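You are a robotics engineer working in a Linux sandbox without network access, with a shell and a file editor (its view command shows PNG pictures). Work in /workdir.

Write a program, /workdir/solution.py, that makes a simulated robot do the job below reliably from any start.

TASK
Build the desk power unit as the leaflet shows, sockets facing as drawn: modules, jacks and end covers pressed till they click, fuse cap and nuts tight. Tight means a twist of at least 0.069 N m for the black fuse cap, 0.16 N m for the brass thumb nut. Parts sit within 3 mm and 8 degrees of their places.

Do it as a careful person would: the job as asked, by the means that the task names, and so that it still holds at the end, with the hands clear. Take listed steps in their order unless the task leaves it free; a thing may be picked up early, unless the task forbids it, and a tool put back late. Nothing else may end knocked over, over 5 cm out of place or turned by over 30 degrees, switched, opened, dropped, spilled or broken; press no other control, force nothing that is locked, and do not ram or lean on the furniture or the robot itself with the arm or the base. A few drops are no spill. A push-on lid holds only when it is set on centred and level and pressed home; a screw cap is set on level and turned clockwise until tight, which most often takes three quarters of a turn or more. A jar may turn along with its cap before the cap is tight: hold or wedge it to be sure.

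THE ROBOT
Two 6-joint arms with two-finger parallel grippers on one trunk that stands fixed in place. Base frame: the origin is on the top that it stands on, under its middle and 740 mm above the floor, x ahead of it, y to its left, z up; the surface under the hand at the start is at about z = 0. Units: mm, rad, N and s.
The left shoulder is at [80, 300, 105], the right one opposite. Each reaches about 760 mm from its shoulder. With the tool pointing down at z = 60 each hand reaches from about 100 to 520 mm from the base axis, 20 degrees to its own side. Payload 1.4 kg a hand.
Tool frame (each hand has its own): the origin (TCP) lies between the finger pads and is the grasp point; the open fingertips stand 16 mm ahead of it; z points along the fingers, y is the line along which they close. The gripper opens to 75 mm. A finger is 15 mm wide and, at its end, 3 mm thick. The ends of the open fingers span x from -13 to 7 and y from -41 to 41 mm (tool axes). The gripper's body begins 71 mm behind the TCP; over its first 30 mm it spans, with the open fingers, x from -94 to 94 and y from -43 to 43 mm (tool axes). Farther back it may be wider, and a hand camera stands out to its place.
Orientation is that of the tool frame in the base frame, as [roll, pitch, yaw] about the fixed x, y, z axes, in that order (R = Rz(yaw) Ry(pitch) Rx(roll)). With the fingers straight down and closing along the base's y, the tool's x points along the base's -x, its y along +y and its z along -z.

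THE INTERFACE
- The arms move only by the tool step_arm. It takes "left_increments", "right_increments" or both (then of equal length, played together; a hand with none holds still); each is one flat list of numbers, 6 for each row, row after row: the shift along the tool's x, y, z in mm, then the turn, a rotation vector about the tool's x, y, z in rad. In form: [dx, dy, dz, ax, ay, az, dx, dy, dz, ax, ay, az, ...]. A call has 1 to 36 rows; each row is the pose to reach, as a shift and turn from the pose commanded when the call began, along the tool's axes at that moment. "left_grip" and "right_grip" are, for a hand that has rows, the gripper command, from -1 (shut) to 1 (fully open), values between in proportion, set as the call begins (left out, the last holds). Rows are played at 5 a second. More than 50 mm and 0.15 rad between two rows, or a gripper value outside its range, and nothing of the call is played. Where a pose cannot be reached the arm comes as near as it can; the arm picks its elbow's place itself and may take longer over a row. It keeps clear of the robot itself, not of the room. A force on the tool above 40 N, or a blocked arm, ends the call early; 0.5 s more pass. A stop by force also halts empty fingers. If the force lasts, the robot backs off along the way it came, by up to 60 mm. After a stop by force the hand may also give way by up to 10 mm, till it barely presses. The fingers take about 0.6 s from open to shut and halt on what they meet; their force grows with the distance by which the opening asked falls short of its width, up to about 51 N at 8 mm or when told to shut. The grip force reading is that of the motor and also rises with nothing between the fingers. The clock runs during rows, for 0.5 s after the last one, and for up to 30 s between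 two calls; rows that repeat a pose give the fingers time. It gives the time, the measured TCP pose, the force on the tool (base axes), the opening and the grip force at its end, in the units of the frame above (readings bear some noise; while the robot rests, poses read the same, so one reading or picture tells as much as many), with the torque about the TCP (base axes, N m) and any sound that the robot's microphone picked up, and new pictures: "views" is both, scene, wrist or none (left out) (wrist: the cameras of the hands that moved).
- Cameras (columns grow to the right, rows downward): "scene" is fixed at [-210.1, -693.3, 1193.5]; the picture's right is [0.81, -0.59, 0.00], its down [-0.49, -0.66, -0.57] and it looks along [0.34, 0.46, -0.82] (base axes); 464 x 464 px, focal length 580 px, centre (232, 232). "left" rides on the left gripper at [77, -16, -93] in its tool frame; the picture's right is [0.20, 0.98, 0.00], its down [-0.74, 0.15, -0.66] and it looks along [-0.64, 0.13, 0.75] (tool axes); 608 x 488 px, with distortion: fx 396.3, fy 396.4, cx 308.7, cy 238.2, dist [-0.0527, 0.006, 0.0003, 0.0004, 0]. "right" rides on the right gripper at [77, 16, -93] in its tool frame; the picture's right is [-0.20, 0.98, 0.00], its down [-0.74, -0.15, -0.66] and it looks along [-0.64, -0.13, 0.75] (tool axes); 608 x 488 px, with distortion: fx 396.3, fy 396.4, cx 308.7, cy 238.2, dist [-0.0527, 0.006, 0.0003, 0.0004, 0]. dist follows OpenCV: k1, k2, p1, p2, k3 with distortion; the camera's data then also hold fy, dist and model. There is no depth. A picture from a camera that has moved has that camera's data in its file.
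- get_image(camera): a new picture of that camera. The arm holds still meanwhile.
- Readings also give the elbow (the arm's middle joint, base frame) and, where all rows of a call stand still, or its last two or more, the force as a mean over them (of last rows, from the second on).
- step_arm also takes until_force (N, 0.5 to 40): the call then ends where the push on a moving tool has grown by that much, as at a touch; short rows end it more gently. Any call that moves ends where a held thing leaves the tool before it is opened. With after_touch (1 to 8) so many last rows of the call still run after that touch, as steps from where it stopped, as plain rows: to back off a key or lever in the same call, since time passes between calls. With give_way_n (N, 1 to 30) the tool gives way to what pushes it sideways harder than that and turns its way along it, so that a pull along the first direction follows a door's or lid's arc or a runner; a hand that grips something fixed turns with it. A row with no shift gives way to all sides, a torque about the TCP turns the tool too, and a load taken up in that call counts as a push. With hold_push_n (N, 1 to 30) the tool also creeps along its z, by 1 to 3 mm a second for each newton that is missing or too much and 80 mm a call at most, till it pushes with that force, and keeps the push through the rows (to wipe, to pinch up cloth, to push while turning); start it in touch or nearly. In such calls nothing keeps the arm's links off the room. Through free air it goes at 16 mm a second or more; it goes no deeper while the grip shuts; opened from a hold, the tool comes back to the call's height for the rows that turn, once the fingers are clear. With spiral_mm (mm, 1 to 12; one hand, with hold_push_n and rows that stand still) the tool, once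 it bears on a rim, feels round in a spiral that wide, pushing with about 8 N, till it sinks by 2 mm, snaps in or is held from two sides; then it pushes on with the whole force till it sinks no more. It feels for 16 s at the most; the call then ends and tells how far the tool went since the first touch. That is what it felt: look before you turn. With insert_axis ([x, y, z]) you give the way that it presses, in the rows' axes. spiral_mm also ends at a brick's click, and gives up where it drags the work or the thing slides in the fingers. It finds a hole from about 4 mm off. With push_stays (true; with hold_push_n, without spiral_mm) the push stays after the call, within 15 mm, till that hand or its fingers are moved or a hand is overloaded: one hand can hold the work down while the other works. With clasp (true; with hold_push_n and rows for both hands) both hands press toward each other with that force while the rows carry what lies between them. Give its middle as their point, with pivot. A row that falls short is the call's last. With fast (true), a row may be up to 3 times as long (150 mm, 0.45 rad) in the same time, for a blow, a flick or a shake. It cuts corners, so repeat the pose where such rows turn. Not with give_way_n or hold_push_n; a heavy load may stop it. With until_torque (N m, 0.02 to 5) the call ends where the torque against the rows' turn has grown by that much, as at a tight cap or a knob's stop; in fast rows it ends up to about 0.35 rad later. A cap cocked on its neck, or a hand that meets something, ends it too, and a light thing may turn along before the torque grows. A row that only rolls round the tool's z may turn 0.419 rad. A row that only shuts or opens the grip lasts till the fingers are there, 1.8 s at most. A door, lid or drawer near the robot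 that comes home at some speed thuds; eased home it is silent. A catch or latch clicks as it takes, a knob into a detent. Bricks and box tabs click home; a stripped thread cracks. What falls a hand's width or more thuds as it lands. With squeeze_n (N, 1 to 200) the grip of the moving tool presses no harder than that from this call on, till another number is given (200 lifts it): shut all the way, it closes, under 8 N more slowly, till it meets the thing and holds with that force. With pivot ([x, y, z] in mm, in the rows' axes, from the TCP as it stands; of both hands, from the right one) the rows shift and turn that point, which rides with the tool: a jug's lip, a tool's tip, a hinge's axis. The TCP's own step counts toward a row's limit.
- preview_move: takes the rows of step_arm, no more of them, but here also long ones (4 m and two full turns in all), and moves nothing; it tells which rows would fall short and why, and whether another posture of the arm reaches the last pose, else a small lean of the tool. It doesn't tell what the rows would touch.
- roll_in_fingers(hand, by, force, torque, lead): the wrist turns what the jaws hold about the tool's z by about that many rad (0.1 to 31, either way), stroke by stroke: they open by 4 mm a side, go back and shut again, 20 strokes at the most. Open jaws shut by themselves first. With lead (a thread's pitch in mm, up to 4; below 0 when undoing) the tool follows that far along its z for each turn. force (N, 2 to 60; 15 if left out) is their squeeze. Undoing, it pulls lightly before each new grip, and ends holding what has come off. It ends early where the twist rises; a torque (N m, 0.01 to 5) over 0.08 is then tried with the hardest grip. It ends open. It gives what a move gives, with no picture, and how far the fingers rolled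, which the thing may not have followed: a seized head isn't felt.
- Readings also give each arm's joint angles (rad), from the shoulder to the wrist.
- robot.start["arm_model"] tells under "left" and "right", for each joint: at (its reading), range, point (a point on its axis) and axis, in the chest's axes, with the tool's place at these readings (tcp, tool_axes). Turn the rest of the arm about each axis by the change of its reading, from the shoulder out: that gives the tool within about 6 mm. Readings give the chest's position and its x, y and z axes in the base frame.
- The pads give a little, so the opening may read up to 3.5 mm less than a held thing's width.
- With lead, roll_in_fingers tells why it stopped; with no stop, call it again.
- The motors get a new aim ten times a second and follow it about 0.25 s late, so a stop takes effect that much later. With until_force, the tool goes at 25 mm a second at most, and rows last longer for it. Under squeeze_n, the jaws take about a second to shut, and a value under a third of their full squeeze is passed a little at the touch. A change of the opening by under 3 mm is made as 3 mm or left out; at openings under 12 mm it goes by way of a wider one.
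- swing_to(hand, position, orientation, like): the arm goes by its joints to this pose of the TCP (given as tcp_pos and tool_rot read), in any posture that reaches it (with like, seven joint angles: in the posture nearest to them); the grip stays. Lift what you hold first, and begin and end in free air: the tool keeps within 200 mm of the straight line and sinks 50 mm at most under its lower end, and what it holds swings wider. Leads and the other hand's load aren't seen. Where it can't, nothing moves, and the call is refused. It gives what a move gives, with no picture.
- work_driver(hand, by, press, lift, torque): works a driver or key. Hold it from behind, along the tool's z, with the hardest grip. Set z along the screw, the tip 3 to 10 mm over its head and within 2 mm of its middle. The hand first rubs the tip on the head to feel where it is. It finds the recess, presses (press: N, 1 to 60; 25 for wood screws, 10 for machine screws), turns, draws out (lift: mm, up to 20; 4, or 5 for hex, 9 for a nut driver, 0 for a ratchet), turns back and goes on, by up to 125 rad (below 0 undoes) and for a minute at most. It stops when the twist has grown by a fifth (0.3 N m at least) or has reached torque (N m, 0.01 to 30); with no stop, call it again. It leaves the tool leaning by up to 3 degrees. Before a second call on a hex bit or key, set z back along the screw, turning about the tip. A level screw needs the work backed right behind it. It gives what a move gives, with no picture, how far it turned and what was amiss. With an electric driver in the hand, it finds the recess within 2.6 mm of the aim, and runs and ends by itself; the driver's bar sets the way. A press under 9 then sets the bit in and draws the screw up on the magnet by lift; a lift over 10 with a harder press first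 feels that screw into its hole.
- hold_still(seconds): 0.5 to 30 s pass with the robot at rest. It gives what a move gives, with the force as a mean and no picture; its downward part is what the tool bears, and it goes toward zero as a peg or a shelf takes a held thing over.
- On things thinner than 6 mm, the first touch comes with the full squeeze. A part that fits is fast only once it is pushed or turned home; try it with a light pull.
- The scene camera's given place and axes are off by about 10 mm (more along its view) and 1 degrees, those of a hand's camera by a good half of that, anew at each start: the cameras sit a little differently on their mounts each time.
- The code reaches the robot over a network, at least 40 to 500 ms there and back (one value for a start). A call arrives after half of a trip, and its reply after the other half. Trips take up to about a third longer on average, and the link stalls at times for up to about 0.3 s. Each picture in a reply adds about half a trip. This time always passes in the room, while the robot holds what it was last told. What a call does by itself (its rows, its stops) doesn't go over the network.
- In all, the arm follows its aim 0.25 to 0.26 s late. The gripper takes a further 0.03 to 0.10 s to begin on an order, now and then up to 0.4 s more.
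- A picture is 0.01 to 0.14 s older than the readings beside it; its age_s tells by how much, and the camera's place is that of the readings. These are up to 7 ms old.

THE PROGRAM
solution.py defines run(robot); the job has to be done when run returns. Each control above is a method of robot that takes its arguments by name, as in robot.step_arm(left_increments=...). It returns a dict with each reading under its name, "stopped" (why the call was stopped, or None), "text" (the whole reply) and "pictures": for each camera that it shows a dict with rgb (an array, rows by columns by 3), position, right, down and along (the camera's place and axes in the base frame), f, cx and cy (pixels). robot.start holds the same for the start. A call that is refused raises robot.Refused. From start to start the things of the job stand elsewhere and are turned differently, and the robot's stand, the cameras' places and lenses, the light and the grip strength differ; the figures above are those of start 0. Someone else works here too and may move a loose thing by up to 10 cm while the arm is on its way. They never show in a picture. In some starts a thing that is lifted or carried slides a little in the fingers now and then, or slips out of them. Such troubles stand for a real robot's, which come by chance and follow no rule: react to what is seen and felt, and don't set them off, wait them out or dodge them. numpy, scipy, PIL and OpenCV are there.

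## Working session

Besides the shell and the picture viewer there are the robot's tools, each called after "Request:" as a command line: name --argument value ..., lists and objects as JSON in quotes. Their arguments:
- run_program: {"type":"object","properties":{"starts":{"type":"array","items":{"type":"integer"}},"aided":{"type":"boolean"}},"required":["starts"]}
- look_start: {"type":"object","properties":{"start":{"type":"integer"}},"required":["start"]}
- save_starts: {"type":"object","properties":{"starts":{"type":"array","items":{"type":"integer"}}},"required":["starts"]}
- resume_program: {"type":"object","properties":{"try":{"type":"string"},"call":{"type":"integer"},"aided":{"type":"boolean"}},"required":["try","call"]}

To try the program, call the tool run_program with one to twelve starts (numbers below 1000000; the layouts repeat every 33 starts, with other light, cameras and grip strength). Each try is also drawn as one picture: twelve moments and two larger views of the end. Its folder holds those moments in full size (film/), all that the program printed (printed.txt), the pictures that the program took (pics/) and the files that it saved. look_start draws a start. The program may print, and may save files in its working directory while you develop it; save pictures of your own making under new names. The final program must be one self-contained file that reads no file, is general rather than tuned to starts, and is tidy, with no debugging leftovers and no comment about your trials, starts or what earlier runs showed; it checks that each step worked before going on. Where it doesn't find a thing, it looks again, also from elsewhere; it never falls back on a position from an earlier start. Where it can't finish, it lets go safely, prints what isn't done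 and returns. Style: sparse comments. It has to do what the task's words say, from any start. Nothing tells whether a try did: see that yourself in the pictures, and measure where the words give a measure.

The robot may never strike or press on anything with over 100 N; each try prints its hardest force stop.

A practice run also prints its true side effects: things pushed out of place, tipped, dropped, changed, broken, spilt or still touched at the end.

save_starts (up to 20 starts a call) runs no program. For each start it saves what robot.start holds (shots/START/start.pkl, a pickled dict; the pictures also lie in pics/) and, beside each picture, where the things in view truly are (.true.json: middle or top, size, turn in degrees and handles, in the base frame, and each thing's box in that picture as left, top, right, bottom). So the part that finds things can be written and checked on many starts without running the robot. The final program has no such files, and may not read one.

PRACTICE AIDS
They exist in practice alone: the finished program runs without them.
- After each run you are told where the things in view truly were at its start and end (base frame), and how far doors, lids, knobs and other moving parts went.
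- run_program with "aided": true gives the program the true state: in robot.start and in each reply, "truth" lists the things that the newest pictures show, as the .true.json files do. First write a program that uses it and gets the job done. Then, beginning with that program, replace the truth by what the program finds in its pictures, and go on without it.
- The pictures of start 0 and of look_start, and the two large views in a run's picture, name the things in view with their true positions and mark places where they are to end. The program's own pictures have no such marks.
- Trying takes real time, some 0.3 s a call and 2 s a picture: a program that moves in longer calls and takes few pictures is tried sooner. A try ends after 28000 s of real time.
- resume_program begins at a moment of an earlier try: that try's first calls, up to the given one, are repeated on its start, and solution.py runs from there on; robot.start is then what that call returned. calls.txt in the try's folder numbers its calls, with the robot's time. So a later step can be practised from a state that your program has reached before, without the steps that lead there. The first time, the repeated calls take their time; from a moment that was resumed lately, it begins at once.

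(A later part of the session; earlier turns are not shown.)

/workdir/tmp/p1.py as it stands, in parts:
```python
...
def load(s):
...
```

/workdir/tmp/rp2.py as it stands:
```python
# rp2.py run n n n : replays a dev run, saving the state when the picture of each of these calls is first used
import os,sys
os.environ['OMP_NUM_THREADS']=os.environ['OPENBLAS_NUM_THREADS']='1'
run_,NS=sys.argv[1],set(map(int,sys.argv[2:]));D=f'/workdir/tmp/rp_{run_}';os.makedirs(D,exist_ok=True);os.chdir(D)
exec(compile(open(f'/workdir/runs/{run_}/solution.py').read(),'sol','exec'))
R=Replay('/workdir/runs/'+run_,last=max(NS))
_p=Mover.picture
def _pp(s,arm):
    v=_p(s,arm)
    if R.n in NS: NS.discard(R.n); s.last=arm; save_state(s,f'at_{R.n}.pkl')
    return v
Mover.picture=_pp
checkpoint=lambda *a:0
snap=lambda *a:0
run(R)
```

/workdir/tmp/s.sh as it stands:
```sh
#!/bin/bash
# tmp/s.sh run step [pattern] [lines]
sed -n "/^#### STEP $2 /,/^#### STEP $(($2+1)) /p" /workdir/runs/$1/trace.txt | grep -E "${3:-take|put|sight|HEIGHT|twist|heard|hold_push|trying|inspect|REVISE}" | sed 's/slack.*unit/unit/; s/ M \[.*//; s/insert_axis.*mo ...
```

View /workdir/tmp/m.png

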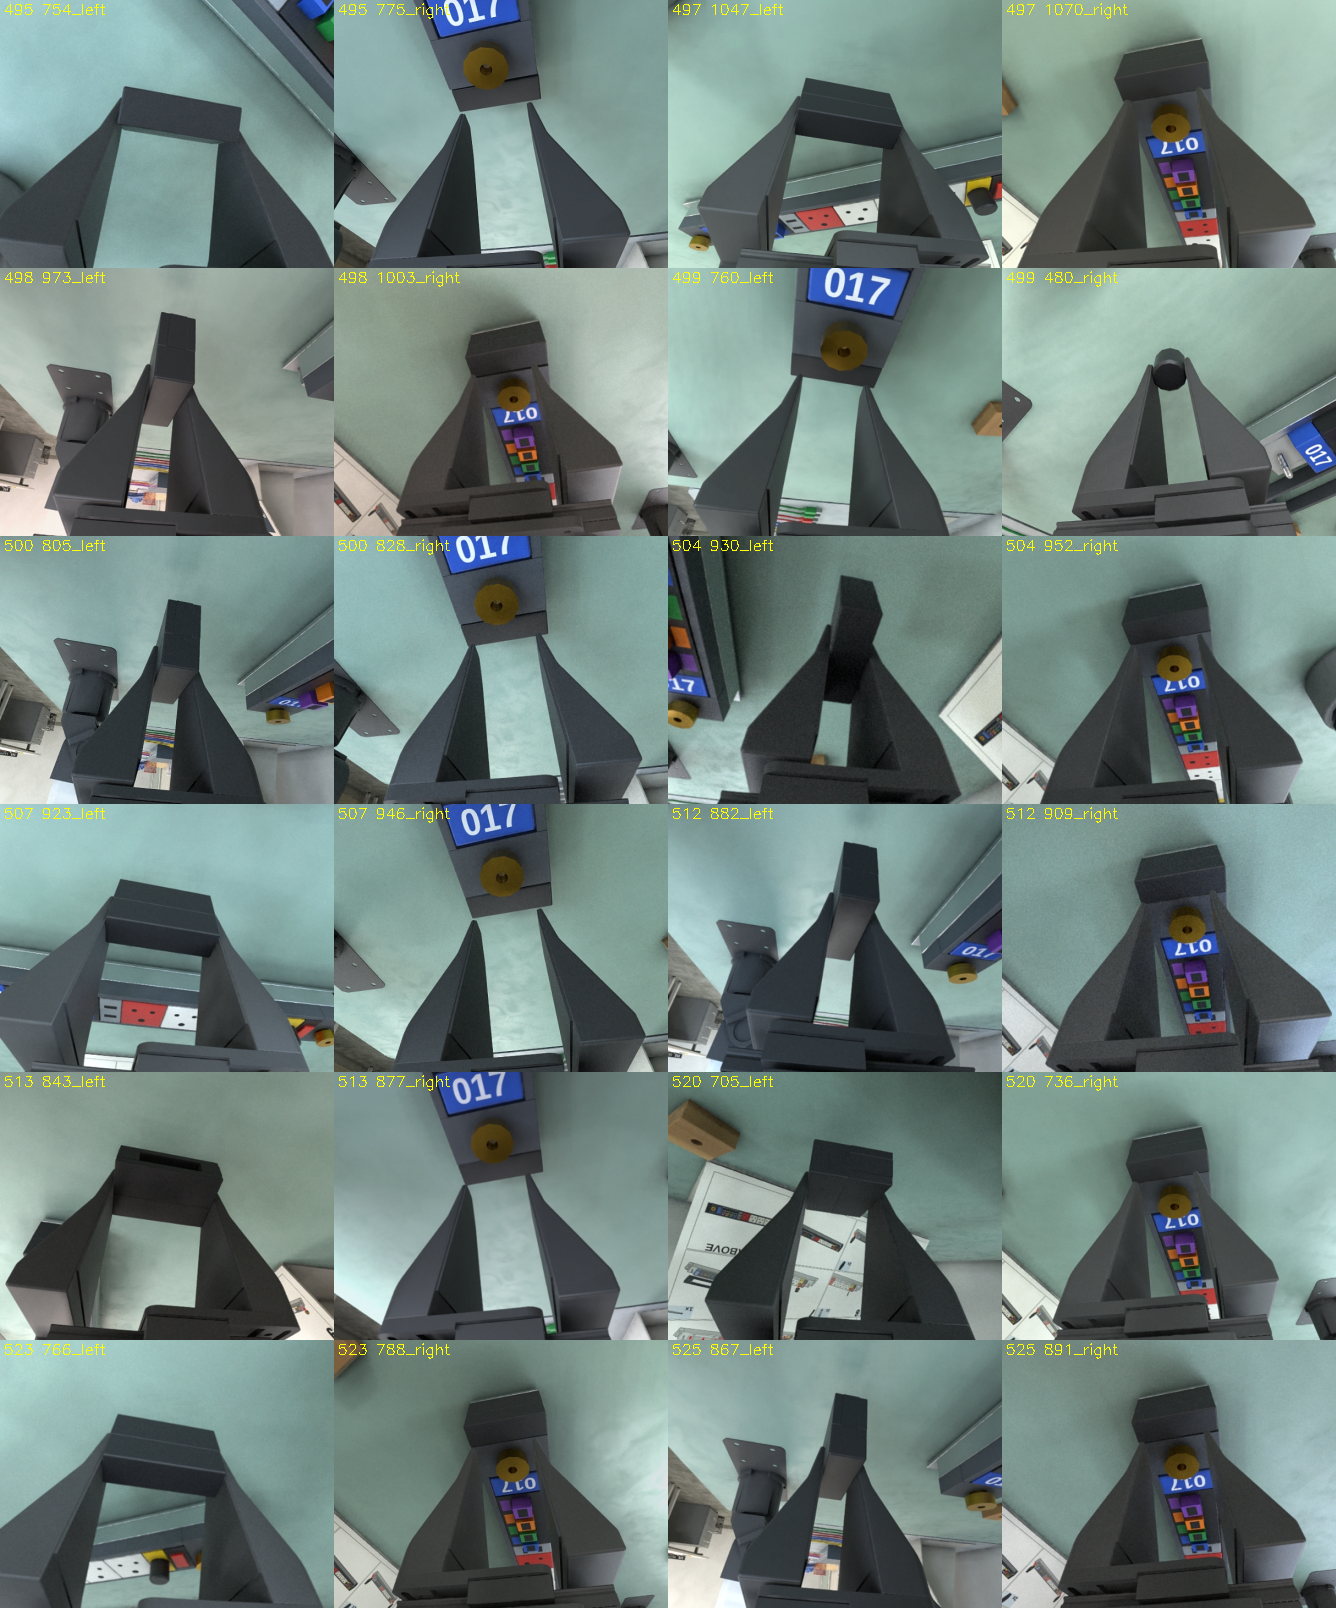

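```bash
cd /workdir; ./mk; cp solution.py bak/solution_051.py; for r in 497 498 504; do echo "=== $r"; grep -E "^####|trying|PROBE.*FOUND|DRAG|REVISE" runs/051_start$r/trace.txt | awk '/^####/{h=$0;next}{if(h){print h};h="";print}' | cut -c1-150 | head -40; done
```

```text
=== 497
  19 REVISE -white socket[182. 434.  20.] -orange jack[164. 302.   7.] +white socket[182. 434.  20.] +end cover[478. 473.   9.] +charger module[414. 5
  20 REVISE +red socket[473. 222.  20.] +switch module[568. 368.  11.]
  21 REVISE -orange jack[ 517. -206.    7.] -wooden block[ 442. -178.    8.] +wooden block[ 443. -178.    8.] +orange jack[ 517. -206.    7.]
  22 REVISE -charger module[414. 584.  11.] +charger module[414. 584.  11.]
  25 REVISE -orange jack[157. 294.   7.] +fuse module[153. 292.  23.]
#### STEP 9 blue jack
  285 REVISE +fuse cap[155. 113.  10.]
#### STEP 10 green jack
  331 REVISE -fuse cap[155. 113.  10.]
#### STEP 16 thumb nut
trying again: stopped in row 6 (left hand): the held thing left the tool; the commanded pose is now the measured one
  538 REVISE +thumb nut[ 515. -145.   12.]
#### STEP 17 thumb nut
  642 REVISE +thumb nut[ 520. -145.    7.]
trying again: stopped in row 5 (right hand): the held thing left the tool; the commanded pose is now the measured one
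  712 REVISE +thumb nut[ 315. -294.    7.]
trying again: the thumb nut could not be taken as it is needed
trying again: stopped in row 4 (right hand): the held thing left the tool; the commanded pose is now the measured one
  814 REVISE +thumb nut[ 294. -298.    7.] +fuse cap[ 563. -493.   10.]
trying again: the thumb nut is not in its place
=== 498
  19 REVISE -fuse cap[ 241. -264.   10.] -charger module[ 354. -355.   20.] -fuse cap[ 285. -382.   10.] +data module[ 321. -356.   20.] +fuse cap[ 24
  20 REVISE -white socket[361. 327.  20.] +white socket[361. 327.  20.] +charger module[337. 598.  11.] +end cover[440. 514.  29.]
  21 REVISE -white socket[361. 327.  20.] +white socket[361. 327.  20.] +red socket[529. 367.  20.] +fuse cap[163. 440.  10.] +fuse cap[472. 526.  10.
  24 REVISE -blue jack[ 583. -261.    7.] -fuse cap[ 241. -264.   10.] +fuse cap[ 241. -264.   10.] +blue jack[ 584. -262.    7.]
  26 REVISE -fuse cap[163. 439.  10.] +white socket[143. 436.  20.]
  31 REVISE -fuse cap[ 241. -264.   10.] +fuse cap[ 240. -264.   10.]
#### STEP 16 thumb nut
trying again: stopped in row 4 (left hand): the held thing left the tool; the commanded pose is now the measured one
  491 REVISE +thumb nut[100.  -1.   7.]
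trying again: stopped in row 6 (left hand): the held thing left the tool; the commanded pose is now the measured one
  551 REVISE +thumb nut[169. 508.   7.]
#### STEP 17 thumb nut
trying again: the thumb nut is not in its place
trying again: stopped in row 5 (left hand): the held thing left the tool; the commanded pose is now the measured one
  751 REVISE +thumb nut[240. 161.   7.]
  788 REVISE +thumb nut[ 302. -308.    7.]
trying again: stopped in row 22 (right hand): the held thing left the tool; the commanded pose is now the measured one
  795 REVISE +thumb nut[ 357. -117.    7.]
trying again: stopped in row 6 (right hand): the held thing left the tool; the commanded pose is now the measured one
  807 REVISE +thumb nut[ 317. -297.    7.] +fuse cap[ 646. -391.   10.]
#### STEP 19 end cover
  897 REVISE -fuse cap[473. 525.  10.] +end cover[453. 517.  19.]
=== 504
  19 REVISE -red socket[367. 378.  20.] +fuse module[205. 464.  23.] +white socket[127. 572.  20.] +end cover[404. 435.  19.] +red socket[367. 378.  2
  20 REVISE +white socket[487. 366.  20.]
  21 REVISE -purple jack[ 145. -343.    7.] +purple jack[ 145. -342.    7.]
  23 REVISE -fuse cap[ 389. -119.   10.] +fuse cap[ 389. -118.   10.]
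  24 REVISE -white socket[127. 572.  20.] +white socket[127. 572.  20.]
  26 REVISE -red socket[367. 377.  20.] +red socket[367. 378.  20.] +end cover[367. 519.  19.] +charger module[396. 592.  11.]
  27 REVISE -end cover[366. 520.  19.] -charger module[396. 593.  11.] +end cover[366. 519.  19.] +charger module[396. 593.  11.]
  29 REVISE +green jack[ 70. -61.   7.]
  31 REVISE +orange jack[ -31. -118.    7.]
  32 REVISE -orange jack[ -31. -118.    7.] +orange jack[ -31. -118.    7.]
#### STEP 0 switch module
  37 REVISE +charger module[ 328. -401.   20.]
  38 REVISE -fuse cap[ 389. -119.   10.] +fuse cap[ 389. -119.   10.]
  39 REVISE -charger module[396. 593.  11.] +charger module[396. 593.  11.]
#### STEP 1 fuse module
trying again: stopped in row 6 (left hand): the held thing left the tool; the commanded pose is now the measured one
  82 REVISE +fuse module[329. 320.  23.]
#### STEP 6 charger module
trying again: stopped in row 29 (left hand): the held thing left the tool; the commanded pose is now the measured one
trying again: stopped in row 3 (right hand): the force on the tool changed by as much as was asked; the commanded pose now lies on the row's line, as 
  219 REVISE +fuse cap[133. 390.  10.]
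  221 REVISE -end cover[403. 434.  19.] -fuse cap[133. 391.  10.] +charger module[232. 474.  20.] +end cover[403. 434.  19.]
#### STEP 7 data module
  249 REVISE -fuse cap[ 388. -118.   10.] +fuse cap[ 388. -118.   10.]
  254 REVISE -fuse cap[ 388. -118.   10.] +fuse cap[ 389. -119.   10.]
  256 REVISE -fuse cap[ 389. -119.   10.] +fuse cap[ 389. -119.   10.]
  257 REVISE -fuse cap[ 389. -119.   10.] +fuse cap[ 389. -119.   10.]
  261 REVISE -fuse cap[ 389. -119.   10.] +fuse cap[ 389. -119.   10.]
  264 REVISE -fuse cap[ 389. -119.   10.] +fuse cap[ 389. -119.   10.]
  267 REVISE -fuse cap[ 389. -119.   10.] +fuse cap[ 389. -119.   10.]
trying again: the data module is nowhere to be seen
  270 REVISE +fuse cap[366. 319.  10.]
  271 REVISE -fuse cap[366. 319.  10.] +fuse cap[407. 175.  10.]
  272 REVISE -fuse cap[ 389. -119.   10.] +fuse cap[ 389. -119.   10.]
  273 REVISE -fuse cap[407. 175.  10.]
  274 REVISE -fuse cap[ 389. -119.   10.] +fuse cap[ 389. -119.   10.]
  279 REVISE -fuse cap[ 389. -119.   10.] +fuse cap[ 389. -119.   10.]
  283 REVISE -fuse cap[ 389. -119.   10.] +fuse cap[ 389. -119.   10.]
  286 REVISE -fuse cap[ 389. -119.   10.] +fuse cap[ 389. -119.   10.]
  289 REVISE -fuse cap[ 389. -119.   10.] +fuse cap[ 389. -119.   10.]
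```

```bash
cd /workdir; tmp/s.sh 051_start497 17 "take|put|inspect|sight|HEIGHT|twist|trying|load gap" 150 135
```

```text
 take thumb nut at [ 515. -145. 12.] up 0.0 right tilt -0 w 25 cost 5.2 via [[297.0, -326.0], [300.0, -320.0]]
 642 inspect thumb nut False [0. 0. 0. 0. 0. 0.] wooden block 1.33
 take thumb nut at [ 520. -145. 7.] up -1.0 right tilt -45 w 25 cost 7.9 via [[297.0, -326.0], [300.0, -320.0]]
 643 inspect thumb nut True [-0.01 0.03 0. 0. 0. 0.2 ] thumb nut 1.06
 647 load gap -1.8 sup 0.82 moved [-0.34 -0.25 -0.08 0.01 0.15 -0.01]
 put [ 297. -326. 12.] up 0.0 tipped 8 tilt 37
 648 load gap -1.8 sup 0.82 moved [ 0.04 0.26 0.03 -0.05 0.1 0.07]
 take thumb nut at [ 300. -319. 12.] up 0.0 right tilt 0 w 25 cost 4.8 via [[297.0, -326.0], [300.0, -320.0]]
 652 inspect thumb nut True [ 0. 0.02 -0. 0.03 0. -0. ] thumb nut 1.03
 656 load gap -1.8 sup 0.89 moved [-0.54 -0.51 -0.17 -0. 0.13 -0.05]
 put [ 297. -326. 12.] up 0.0 tipped 0 tilt 0
 657 load gap -1.8 sup 0.90 moved [-0.06 -0.01 -0.03 -0.01 0.06 0. ]
 take thumb nut at [ 299. -320. 12.] up 0.0 right tilt 30 w 25 cost 5.0 via [[297.0, -326.0], [300.0, -320.0]]
 661 inspect thumb nut True [ 0. 0.05 -0. 0.01 0. -0. ] thumb nut 1.23
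 665 load gap -1.8 sup 0.90 moved [ 0.63 -0.04 0.14 0.09 -0.07 -0.13]
 put [ 297. -326. 12.] up 0.0 tipped 0 tilt 30
 666 load gap -1.8 sup 0.90 moved [ 0.07 0.13 -0.03 0.01 0.02 -0.01]
 take thumb nut at [ 300. -320. 12.] up 0.0 right tilt -30 w 25 cost 5.0 via [[297.0, -326.0], [300.0, -320.0]]
 670 inspect thumb nut True [ 0. -0. 0. -0.02 0. 0. ] thumb nut 1.04
 673 load gap -1.5 sup 0.61 moved [ 0.32 -0.57 0.06 0. 0.04 -0.06]
 put [ 297. -326. 12.] up 0.0 tipped 0 tilt -30
 674 load gap -1.5 sup 0.63 moved [ 0.08 0.01 -0.01 0.02 0.02 -0.03]
 take thumb nut at [ 299. -320. 12.] up 0.0 right tilt -45 w 25 cost 5.6 via [[297.0, -326.0], [300.0, -320.0]]
 678 inspect thumb nut True [ 0. -0.02 -0. -0.22 0. 0. ] thumb nut 1.0
 681 load gap -1.2 sup 0.59 moved [-0.11 -0.39 -0.04 0.04 0.16 -0.03]
 put [ 297. -326. 12.] up 0.0 tipped 0 tilt -45
 682 load gap -1.2 sup 0.59 moved [-0.02 0.01 -0. 0.03 0.12 -0.06]
 take thumb nut at [ 300. -319. 12.] up 0.0 right tilt 7 w 25 cost 5.7 via [[297.0, -326.0], [300.0, -320.0]]
 686 inspect thumb nut True [ 0. -0.02 -0. -0.08 0. 0. ] thumb nut 1.02
 690 load gap -1.8 sup 0.75 moved [ 0.63 -0.52 0.21 0.01 0.08 -0.03]
 put [ 297. -326. 12.] up 0.0 tipped 0 tilt 7
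 691 load gap -1.8 sup 0.77 moved [ 0.11 -0. 0.04 -0. 0.24 0.02]
 take thumb nut at [ 299. -320. 12.] up 0.0 right tilt 15 w 25 cost 5.8 via [[297.0, -326.0], [300.0, -320.0]]
 695 inspect thumb nut True [ 0. -0.96 -0.02 -0.39 0. 0. ] thumb nut 1.04
 698 load gap -1.8 sup 0.86 moved [-0.38 -0.28 -0.16 -0.01 0.19 0.04]
 put [ 297. -326. 12.] up 0.0 tipped 0 tilt 15
 699 load gap -1.8 sup 0.86 moved [-0.02 -0.03 -0.04 0.01 0.09 -0.02]
 take thumb nut at [ 301. -320. 12.] up 0.0 right tilt -15 w 25 cost 6.0 via [[297.0, -326.0], [300.0, -320.0]]
 703 inspect thumb nut True [ 0. -0.01 0. 0.13 -0. -0. ] thumb nut 1.06
 706 load gap -1.8 sup 0.72 moved [-0.06 -0.49 -0.04 0.01 0.12 -0.01]
 put [ 297. -326. 12.] up 0.0 tipped 0 tilt -15
trying again: stopped in row 5 (right hand): the held thing left the tool; the commanded pose is now the measured one
 take thumb nut at [ 315. -294. 7.] up 1.0 right tilt 0 w 25 cost 0.0 via []
 713 inspect thumb nut False [-0.03 -0. 0. 0. 0. 2.23] thumb nut 1.03
 take thumb nut at [ 314. -294. 7.] up -1.0 right tilt -45 w 25 cost 7.7 via [[297.0, -326.0], [300.0, -320.0]]
 714 inspect thumb nut True [-0.01 -0. 0. 0. 0. 0.1 ] thumb nut 1.04
 718 load gap -1.5 sup 0.70 moved [-0.53 0.15 -1.19 -0.28 1.34 0.22]
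 put [ 297. -326. 12.] up 0.0 tipped 8 tilt 36
 719 load gap -1.5 sup 0.78 moved [ 0.04 -0.11 0.03 0.18 0.08 -0.17]
 take thumb nut at [ 300. -320. 12.] up 0.0 right tilt -7 w 25 cost 6.0 via [[300.0, -327.0], [300.0, -320.0]]
 723 inspect thumb nut True [ 0. 0.01 0.01 -0.04 0. 0. ] thumb nut 1.04
 726 load gap -1.8 sup 0.90 moved [-0.87 -0.27 -0.24 0.01 0.07 -0.16]
 put [ 300. -327. 12.] up 0.0 tipped 0 tilt -7
 727 load gap -1.8 sup 0.92 moved [-0.11 -0.02 0. 0.04 -0.07 -0.04]
 take thumb nut at [ 300. -320. 12.] up 0.0 right tilt -30 w 25 cost 5.2 via [[300.0, -327.0], [300.0, -320.0]]
 731 inspect thumb nut False [ 0. 0.81 -0.81 0.46 -0. -0. ] thumb nut 1.05
 take thumb nut at [ 310. -320. 12.] up 0.0 right tilt -30 w 25 cost 6.2 via [[300.0, -327.0], [300.0, -320.0]]
 732 inspect thumb nut True [ 0. 0.03 0. 0.17 0. -0. ] thumb nut 1.03
 735 load gap -1.8 sup 0.63 moved [-0.4 -0.63 -0.19 0.02 0.11 0.01]
 put [ 300. -327. 12.] up 0.0 tipped 0 tilt -30
 736 load gap -1.8 sup 0.65 moved [-0.05 0. -0.09 0.01 0.05 -0.01]
 take thumb nut at [ 299. -320. 12.] up 0.0 right tilt 30 w 25 cost 6.5 via [[297.0, -326.0], [300.0, -320.0]]
 740 inspect thumb nut True [ 0. 0.03 0. 0.04 -0. -0. ] thumb nut 1.15
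 744 load gap -1.5 sup 0.89 moved [-0.54 -0. -0.22 0.05 -0.14 -0.09]
 put [ 297. -326. 12.] up 0.0 tipped 0 tilt 30
 745 load gap -1.5 sup 0.92 moved [-0.02 0.08 -0.06 -0.02 -0.09 0.03]
 take thumb nut at [ 299. -320. 12.] up 0.0 right tilt -45 w 25 cost 6.6 via [[297.0, -326.0], [300.0, -320.0]]
 749 inspect thumb nut True [ 0. -0.01 0.01 0.01 0. -0. ] thumb nut 0.98
 752 load gap -1.5 sup 0.55 moved [-0.06 -0.53 -0.04 -0.02 0.16 -0.02]
 put [ 297. -326. 12.] up 0.0 tipped 0 tilt -45
 753 load gap -1.5 sup 0.55 moved [ 0.02 0.06 -0.01 0.01 0.1 0.01]
 take thumb nut at [ 300. -321. 12.] up 0.0 right tilt 7 w 25 cost 6.8 via [[297.0, -326.0], [300.0, -320.0]]
 757 inspect thumb nut False [ 0. -0.2 -0.14 -1.93 0. 0. ] thumb nut 1.0
 take thumb nut at [ 305. -324. 12.] up 0.0 right tilt -23 w 25 cost 7.1 via [[297.0, -326.0], [300.0, -320.0]]
 758 inspect thumb nut True [ 0. 0. 0. 0.03 0. -0. ] thumb nut 1.07
 762 load gap -1.8 sup 0.67 moved [-0.64 -0.4 -0.17 -0.02 -0.06 -0.08]
 put [ 297. -326. 12.] up 0.0 tipped 0 tilt -22
 763 load gap -1.8 sup 0.68 moved [-0.11 -0. -0. 0.02 -0.07 -0. ]
 take thumb nut at [ 299. -321. 12.] up 0.0 right tilt 37 w 25 cost 7.1 via [[297.0, -326.0], [300.0, -320.0]]
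 767 inspect thumb nut True [ 0. 0.12 0. -0.04 -0. 0. ] thumb nut 1.18
 770 load gap -1.5 sup 0.83 moved [ 0.63 -0.04 0.15 0.05 -0.42 -0.04]
 put [ 297. -326. 12.] up 0.0 tipped 0 tilt 38
 771 load gap -1.5 sup 0.83 moved [ 0.06 -0.01 -0.04 -0.01 -0.21 0.04]
 take thumb nut at [ 300. -320. 12.] up 0.0 right tilt 0 w 25 cost 7.3 via [[297.0, -326.0], [300.0, -320.0]]
 775 inspect thumb nut True [ 0. -0.03 -0. -0.11 0. 0. ] thumb nut 1.02
 778 load gap -1.8 sup 0.88 moved [-0.34 -0.5 -0.1 -0.01 0.1 -0.03]
 put [ 297. -326. 12.] up 0.0 tipped 0 tilt 0
 779 load gap -1.8 sup 0.89 moved [-0.04 -0.02 -0.01 -0. 0.04 0.01]
 take thumb nut at [ 299. -319. 12.] up 0.0 right tilt -45 w 25 cost 7.8 via [[297.0, -326.0], [300.0, -320.0]]
 783 inspect thumb nut True [ 0. -0.01 0.01 -0. 0. 0. ] thumb nut 0.96
 786 load gap -1.5 sup 0.55 moved [ 0.09 -0.56 1.35 0.24 8.93 0.14]
 put [ 297. -326. 12.] up 0.0 tipped 8 tilt -47
 787 load gap -1.5 sup 0.64 moved [-0.01 -0.01 0. -0.15 0.05 -0.11]
trying again: the thumb nut could not be taken as it is needed
 take thumb nut at [ 299. -319. 12.] up 0.0 right tilt 7 w 25 cost 7.9 via [[297.0, -326.0], [300.0, -320.0]]
 793 inspect thumb nut True [ 0. 0.1 -0.01 -0.24 0. 0. ] thumb nut 1.01
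 798 load gap -1.8 sup 0.71 moved [ 0.55 -0.46 0.18 0.02 0.14 -0.02]
 put [ 297. -326. 12.] up 0.0 tipped 0 tilt 7
 799 load gap -1.8 sup 0.74 moved [ 0.11 -0.03 0.03 0.01 0.31 0.04]
 take thumb nut at [ 300. -320. 12.] up 0.0 right tilt 15 w 25 cost 8.0 via [[297.0, -326.0], [300.0, -320.0]]
 803 inspect thumb nut True [ 0. -0.03 -0.01 -0.06 0. 0. ] thumb nut 1.04
 807 load gap -1.2 sup 0.75 moved [ 0.02 -0.12 -0.04 -0.07 0.12 0.29]
 put [ 297. -326. 12.] up 0.0 tipped 0 tilt 15
trying again: stopped in row 4 (right hand): the held thing left the tool; the commanded pose is now the measured one
 take thumb nut at [ 294. -298. 7.] up 1.0 right tilt 0 w 25 cost 0.0 via []
 815 inspect thumb nut True [-0.03 0.01 0. 0. 0. 5.71] thumb nut 0.93
 821 load gap -1.5 sup 0.74 moved [-0.2 -0.51 -0.05 -0.01 0.02 -0.02]
 822 load gap -1.5 sup 0.67 moved [-0.07 0.05 -0.02 0. -0.06 0.01]
 822 sight [ 1.8 -1.3 25.2] tilt [0. 0.2]
 823 load gap -1.5 sup 0.67 moved [ 0.02 -0.02 -0.02 0.02 -0.06 0. ]
 823 sight [-0.5 -0.5 10.7] tilt [0.1 0.3]
 826 load gap -1.5 sup 0.70 moved [ 0.01 0.01 -0.03 -0.01 -0.05 -0. ]
 826 sight [-0.5 -0.6 3.9] tilt [0.1 0.3]
 827 twist arc 248 tq 0.10 turned -209 False
 828 load gap -1.5 sup 0.68 moved [ 0.02 0. 0.01 0. -0.01 -0.01]
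 828 sight [-0.2 0.4 2.6] tilt [0.2 0.1]
 830 HEIGHT thumb nut -4.1 sup 0.74 unit 0.96 [282.4 47.1 -89.8]
trying again: the thumb nut is not in its place
 take thumb nut at [ 283. -151. 48.] up 1.0 right tilt -2 w 25 cost 0.6 via []
 834 inspect thumb nut False [ 0.17 -0.53 -0.74 -1.46 0.65 4.35] thumb nut 1.06
 take thumb nut at [ 283. -150. 51.] up -1.0 left tilt -41 w 25 cost 9.1 via [[266.0, 437.0], [140.0, -60.0]]
 836 inspect thumb nut True [ 0.75 0.85 0.37 -3.75 3.09 -1.63] thumb nut 1.0
 839 load gap -1.2 sup 0.71 moved [ 0.28 0.43 -2.61 0.09 2.51 -0.12]
 put [266. 437. 12.] up 0.0 tipped 8 tilt 37
 840 load gap -1.2 sup 0.74 moved [ 0.06 -0.06 0.01 -0.08 0.05 0.06]
 take thumb nut at [262. 440. 12.] up 0.0 left tilt -8 w 25 cost 5.0 via [[137.0, -54.0], [300.0, -320.0]]
 844 inspect thumb nut True [ 0. 0.01 0. 0.14 0. -0. ] thumb nut 1.1
 848 load gap -1.5 sup 0.72 moved [ 0.77 0.48 0.26 -0.03 0.01 -0.02]
 put [137. -54. 12.] up 0.0 tipped 0 tilt -7
 849 load gap -1.5 sup 0.78 moved [ 0.24 0.05 0.07 -0.03 0.14 0.03]
 take thumb nut at [140. -60. 12.] up 0.0 right tilt -50 w 25 cost 5.8 via [[300.0, -320.0]]
 854 inspect thumb nut False [ 0. 0.37 -0.56 1.6 -0. -0. ] thumb nut 0.94
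 take thumb nut at [132. -64. 12.] up 0.0 left tilt -8 w 25 cost 5.9 via [[137.0, -54.0], [300.0, -320.0]]
 856 inspect thumb nut True [ 0. 0.03 -0. 0.11 -0. -0. ] thumb nut 1.07
 859 load gap -1.5 sup 0.77 moved [ 0.19 0.32 0.07 -0.01 0.18 0.1 ]
 put [137. -54. 12.] up 0.0 tipped 0 tilt -8
 860 load gap -1.5 sup 0.78 moved [ 0.04 0.01 0.02 -0.03 0.18 -0.01]
 take thumb nut at [141. -60. 12.] up 0.0 right tilt -50 w 25 cost 6.9 via [[360.0, -280.0]]
 865 inspect thumb nut True [ 0. 0.06 0. 0.34 0. -0. ] thumb nut 1.01
 869 load gap -1.8 sup 0.59 moved [ 0.31 -0.52 -0.56 -0.06 -0.38 -0.04]
 put [ 300. -320. 0.] up 1.0 tipped 8 tilt 33
 870 load gap -1.8 sup 0.84 moved [ 0.04 -0.14 -0.05 0.09 0.09 0.11]
 take thumb nut at [ 299. -319. 7.] up 1.0 right tilt 0 w 25 cost 0.0 via []
 874 inspect thumb nut True [-0. -0. 0. 0. 0. -0.99] thumb nut 1.17
 879 load gap -1.2 sup 0.70 moved [ 0.04 -0.56 0. -0.01 -0.03 0.03]
 880 load gap -1.2 sup 0.88 moved [-0.01 -0.04 -0.08 -0.01 -0.1 -0.03]
 880 sight [ 1.5 -2.7 25.1] tilt [0.1 0.6]
 881 load gap -1.2 sup 0.90 moved [ 0.04 0.02 -0.07 -0.01 -0.1 -0.04]
 881 sight [ 0.4 -0.8 11.4] tilt [-0.2 0.4]
 886 load gap -1.2 sup 0.91 moved [ 0.08 0.02 -0.07 -0.02 -0.22 -0.04]
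```

```bash
cd /workdir; tmp/s.sh 051_start498 17 "take|put|inspect|sight|HEIGHT|twist|trying|load gap" 60 135; echo; tmp/s.sh 051_start504 6 "take|put|inspect|trying|REVISE" 30 150;  tmp/s.sh 051_start504 7 "take|put|inspect|trying|data|charger" 30 150
```

```text
 take thumb nut at [169. 508. 7.] up 1.0 left tilt 0 w 25 cost 0.3 via []
 653 inspect thumb nut True [-0.01 -0.02 0. 0. 0. -0.62] thumb nut 1.0
 657 load gap -1.0 sup 0.78 moved [-0.12 0.38 -0.07 -0.04 -0.11 0.02]
 658 load gap -1.0 sup 0.77 moved [ 0.02 0.04 -0.02 0. -0.07 0.03]
 658 sight [ 0.9 -1.1 21.2] tilt [0.4 0.3]
 659 load gap -1.0 sup 0.77 moved [ 0.04 -0.03 -0.01 0.03 -0.02 0.02]
 659 sight [-0. 1.3 12.4] tilt [0.1 0.5]
 660 load gap -1.0 sup 0.76 moved [ 0.01 0.02 -0.01 0. -0.02 0.02]
 660 sight [-1.3 1.4 11.1] tilt [0.1 0.3]
 661 load gap -1.0 sup 0.75 moved [-0. 0. -0.01 -0.02 -0.04 0.02]
 661 sight [-0. 0.6 11.6] tilt [0.1 0.3]
 665 load gap -1.0 sup 0.76 moved [ 0. -0.02 -0.02 0.01 -0.05 0.02]
 665 sight [ 0.7 -0.6 6.2] tilt [-0.2 -0.5]
 666 twist arc 44 tq 0.10 turned -24 False
 667 load gap -1.0 sup 0.76 moved [ 0. 0.01 -0.04 0. -0.04 0.02]
 667 sight [0.8 0.3 3.8] tilt [-0.3 -1.3]
 669 HEIGHT thumb nut -3.7 sup 0.8 unit 0.91 [283.1 98.1 -90.1]
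 671 HEIGHT thumb nut -4.1 sup 0.79 unit 0.90 [283.2 98. -90.1]
 674 twist arc 248 tq 0.10 turned -212 False
 676 HEIGHT thumb nut -4.0 sup 0.79 unit 0.91 [283.4 97.7 -90.1]
 679 twist arc 248 tq 0.10 turned -212 False
 681 HEIGHT thumb nut -1.2 sup 0.51 unit 0.90 [283.4 97.6 -90.1]
 684 twist arc 248 tq 0.10 turned -212 False
 686 HEIGHT thumb nut -1.1 sup 0.47 unit 0.91 [283.5 97.4 -90.1]
 689 twist arc 248 tq 0.10 turned -212 False
 691 HEIGHT thumb nut -4.0 sup 0.78 unit 0.90 [283.6 97.3 -90.1]
 694 twist arc 248 tq 0.10 turned -212 False
 696 HEIGHT thumb nut -4.2 sup 0.77 unit 0.90 [283.7 97.3 -90.1]
 699 twist arc 248 tq 0.10 turned -212 False
 701 HEIGHT thumb nut -0.6 sup 0.45 unit 0.91 [283.6 97.3 -90. ]
 704 twist arc 248 tq 0.10 turned -212 False
 706 HEIGHT thumb nut -0.7 sup 0.45 unit 0.91 [283.7 97.2 -90.1]
 709 twist arc 248 tq 0.10 turned -212 False
 711 HEIGHT thumb nut -3.8 sup 0.74 unit 0.91 [283.8 97.1 -90.1]
 714 twist arc 248 tq 0.10 turned -212 False
trying again: the thumb nut is not in its place
 take thumb nut at [ 284. -100. 48.] up 1.0 right tilt -1 w 25 cost 1.0 via []
 719 inspect thumb nut False [-0.3 -0.43 -0.26 -1.42 1.21 0.14] thumb nut 1.07
 take thumb nut at [ 284. -100. 51.] up -1.0 left tilt -65 w 25 cost 8.6 via [[207.0, 500.0], [140.0, -60.0]]
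 721 inspect thumb nut True [-0.04 -3.44 -0.6 -2.74 -0.4 -6.57] thumb nut 1.03
 724 load gap -3.7 sup 0.76 moved [ 0.83 -0.16 0.28 -0.01 -0.09 0.04]
 put [207. 500. 12.] up 0.0 tipped 0 tilt 23
 725 load gap -3.7 sup 0.78 moved [0.14 0. 0.05 0. 0.2 0.01]
 take thumb nut at [198. 500. 12.] up 0.0 left tilt 0 w 25 cost 4.8 via [[207.0, 500.0], [140.0, -60.0]]
 729 inspect thumb nut True [ 0. 0.04 -0. 0.14 -0. -0. ] thumb nut 1.04
 732 load gap -1.6 sup 0.93 moved [-0.55 0.32 -0.21 -0.01 0.24 -0. ]
 put [207. 500. 12.] up 0.0 tipped 0 tilt -0
 733 load gap -1.6 sup 0.95 moved [-0.05 -0.01 -0.03 -0.01 0.12 0.01]
 take thumb nut at [200. 499. 12.] up 0.0 left tilt -30 w 25 cost 5.2 via [[187.0, 140.0], [300.0, -280.0]]
 737 inspect thumb nut True [ 0. 0.03 0. 0.13 0. -0. ] thumb nut 1.19
 740 load gap -1.6 sup 0.85 moved [ 0.31 0.27 0.12 -0.01 -0.05 0.04]
 put [187. 140. 12.] up 0.0 tipped 0 tilt -30
 741 load gap -1.6 sup 0.90 moved [ 0.08 -0. 0.01 -0.03 -0. 0.01]
 take thumb nut at [179. 140. 12.] up 0.0 left tilt 7 w 25 cost 5.5 via [[137.0, -54.0], [300.0, -280.0]]
 745 inspect thumb nut True [ 0. -0.01 0.01 0.22 0. -0. ] thumb nut 1.02
 748 load gap -1.3 sup 0.77 moved [ 0.64 0.25 0.22 0.01 0.04 -0.15]
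 put [137. -54. 12.] up 0.0 tipped 8 tilt -0
trying again: stopped in row 5 (left hand): the held thing left the tool; the commanded pose is now the measured one
 take thumb nut at [240. 161. 7.] up 1.0 left tilt 22 w 25 cost 2.0 via [[140.0, -60.0]]
 752 inspect thumb nut True [-0. -0. 0. 0. 0. -4.43] thumb nut 1.12

 take charger module at [396. 594. 11.] up 0.1 left tilt -3 w 45 cost 2.9 via [[240.0, 480.0], [220.0, 480.0]]
 192 inspect charger module True [ 0. 0. 0. 0.01 0. -0. ] charger module 1.03
 put [240. 480. 9.] up 0.1 tipped 0 tilt -4
 take charger module at [221. 480. 11.] up 0.1 left tilt 33 w 45 cost 1.7 via [[220.0, 480.0]]
 203 inspect charger module True [ 0. 0.01 0. 0.02 0. -0. ] charger module 1.18
 put [220. 480. 0.] up 1.0 tipped 0 tilt -53
trying again: stopped in row 29 (left hand): the held thing left the tool; the commanded pose is now the measured one
 take charger module at [ 328. -402. 20.] up -1.0 right tilt -15 w 45 cost 5.9 via [[340.0, -180.0], [237.0, 470.0], [220.0, 480.0]]
 214 inspect charger module True [-0.02 -0.01 0. -0. 0. -0.07] charger module 0.57
trying again: stopped in row 3 (right hand): the force on the tool changed by as much as was asked; the commanded pose now lies on the row's line, as 
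 219 REVISE +fuse cap[133. 390. 10.]
 221 REVISE -end cover[403. 434. 19.] -fuse cap[133. 391. 10.] +charger module[232. 474. 20.] +end cover[403. 434. 19.]
 take charger module at [232. 474. 20.] up 1.0 left tilt 0 w 45 cost 0.1 via []
 223 inspect charger module True [-0.01 -0.01 0. 0. 0. 0.09] charger module 1.13
#### STEP 7 data module
trying again: the data module is nowhere to be seen
trying again: the data module is nowhere to be seen
 294 REVISE +data module[ 296. -414. 20.]
 take data module at [ 296. -414. 20.] up 1.0 right tilt 0 w 45 cost 0.1 via []
 296 inspect data module False [ 0.01 0. 0. 0. 0. -0. ] data module 1.13
 take data module at [ 300. -411. 20.] up 1.0 right tilt 7 w 45 cost 1.0 via []
 297 inspect data module True [-0. -0. 0. 0. 0. 0.] data module 1.26
 313 HEIGHT data module 12.2 sup 0.96 unit 0.93 [184. 99.2 -90.1]
 316 HEIGHT data module 0.6 sup 0.95 unit 0.94 [184.3 99.7 -90.1]
```

```bash
cd /workdir/tmp; (python3 rp2.py 051_start497 643 652 661 713 714 815 821 822 830 874 879 >/dev/null 2>&1 &) ; (python3 rp2.py 051_start498 653 657 658 669 752 >/dev/null 2>&1 &) ; cd ..; python3 - <<'E'
import cv2,numpy as np
F=[(497,713),(497,815),(497,821),(497,830),(497,874),(497,879),(498,653),(498,657),(498,669)]
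ims=[]
import pickle
for r in (497,498):
    ns=[n for a,n in F if a==r]
    with open(f'runs/051_start{r}/log.pkl','rb') as f:
        try:
            while True:
                e=pickle.load(f)
                if e[0] in ns:
                    im=cv2.imdecode(list(e[3]['pictures'].values())[-1]['rgb'],1)
                    im=(255*np.clip(im[::-1,::-1,::-1]/200,0,1)**.7).astype(np.uint8)[190:420,190:420];im=cv2.resize(im,None,fx=2,fy=2,interpolation=cv2.INTER_CUBIC);cv2.putText(im,f'{r} {e[0]}',(4,18),0,.6,(0,255,255),1);ims.append(im)
        except EOFError: pass
cv2.imwrite('tmp/m.png',np.vstack([np.hstack(ims[i:i+3]) for i in range(0,9,3)]))
E
grep -A2 "^NUT" src/25_parts.py; sed -n '/^def orient/,/^def [a-z]/p' src/55_find.py
```

```text
NUT = Kind('thumb nut', [turned('brass', [(7, 0), (7, 3.8)]), turned('brass', [(12.2, 3.8), (12.2, 13.9)])],
           [('hole', circle(3.25, 13.9)), ('hole', circle(3.25, 0)[::-1])], count=2, grip=4., axes=(1,), turns=ROUND)
COVER = Kind('end cover', [box('black', 8.8, 28.9, 0, 38.9)], [('hole', square(4.2, 17.8, 0)[::-1])], count=2,
def orient(view, body, scene):
    """Turns a cap or cover end for end if its dark opening shows on the other face than believed."""
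    hx, hy, _ = body.shape.marks[0][1].max(0)
    rim, darker = (hx + 0.8, 0.52) if body.kind.round else (hx + 1.85, 0.7)
    lines = spins(18)[:9] if body.kind.round else [shift(y=y) for y in np.linspace(hx - hy, hy - hx, 9)]
    for z, sign in (0, 1), (body.shape.high[2], -1):
        points = np.array([apply(body.pose @ line, [(x, 0, z) for x in (-rim, rim, -hx / 3, hx / 3)]) for line in lines])
        pixels, shown = view.project(points), view.sees(points, [body] + scene).all(1)
        width = min(cv2.minAreaRect(np.float32(pixels[:, :2]).reshape(-1, 2))[1])
        if shown.sum() > 2 and width > 6:
            levels = view.sample(pixels)[shown].mean((0, 2))
            body.certainty += sign * width ** 2 * np.sign(darker * levels[:2].min() - levels[2:].mean())
    if body.certainty < 0:
        body.place(body.pose @ shift(z=body.shape.high[2]) @ turn(y=np.pi))
    body.certainty = min(abs(body.certainty), 400)


def read_number(view, body, scene):
```

View /workdir/tmp/m.png

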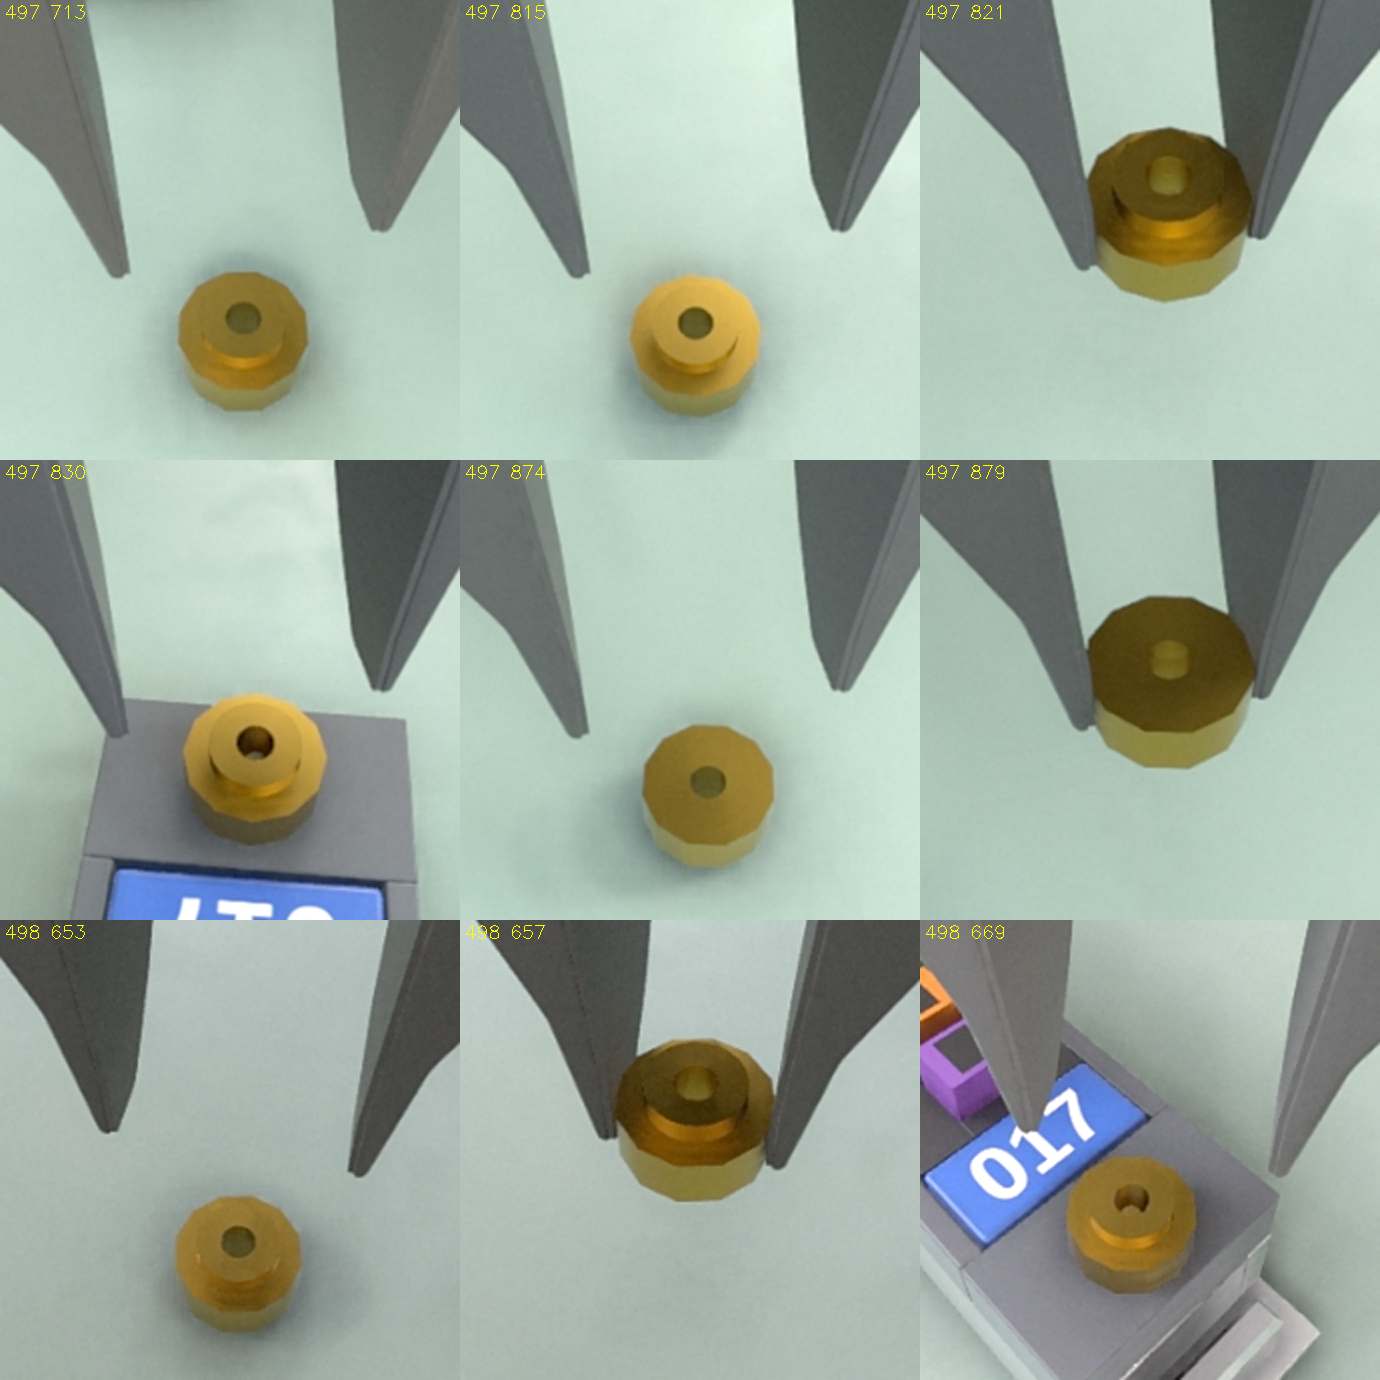

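```bash
cd /workdir && ls -la bak | tail -8 && cmp solution.py bak/solution_051.py && wc -l solution.py src/*.py && ls tmp/rp_051_start497 tmp/rp_051_start498 && ps aux | grep -c rp2
```

```text
-rw-r--r-- 1 agent agent  49799 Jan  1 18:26 src_042.tgz
drwxr-xr-x 2 agent agent   4096 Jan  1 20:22 src_047
-rw-r--r-- 1 agent agent  53862 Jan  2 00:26 src_049.tgz
-rw-r--r-- 1 agent agent  54420 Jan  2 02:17 src_051.tgz
-rw-r--r-- 1 agent agent  51198 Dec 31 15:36 src_311536.tgz
-rw-r--r-- 1 agent agent  53401 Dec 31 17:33 src_ctx4.tgz
-rw-r--r-- 1 agent agent  62339 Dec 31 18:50 src_ctx5.tgz
-rw-r--r-- 1 agent agent  71847 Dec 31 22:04 src_ctx6.tgz
  2478 solution.py
   159 src/10_geom.py
    82 src/20_shapes.py
    94 src/25_parts.py
   255 src/30_vision.py
   123 src/35_colour.py
   207 src/40_arm.py
    61 src/50_calib.py
   205 src/55_find.py
   194 src/60_world.py
    94 src/62_propped.py
   172 src/65_moves.py
   203 src/70_route.py
   335 src/75_hands.py
   282 src/80_job.py
    12 src/90_run.py
   188 src/dev.py
    45 src/x1.py
    12 src/x10.py
    25 src/x11.py
    13 src/x12.py
    26 src/x13.py
    42 src/x14.py
    31 src/x15.py
    12 src/x16.py
    14 src/x2.py
    10 src/x3.py
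    15 src/x4.py
    74 src/x5.py
    68 src/x6.py
     7 src/x7.py
     5 src/x8.py
    28 src/x9.py
    84 src/xbase.py
    28 src/xbase2.py
  5683 total
tmp/rp_051_start497:
log.pkl
trace.txt

tmp/rp_051_start498:
log.pkl
trace.txt
3
```

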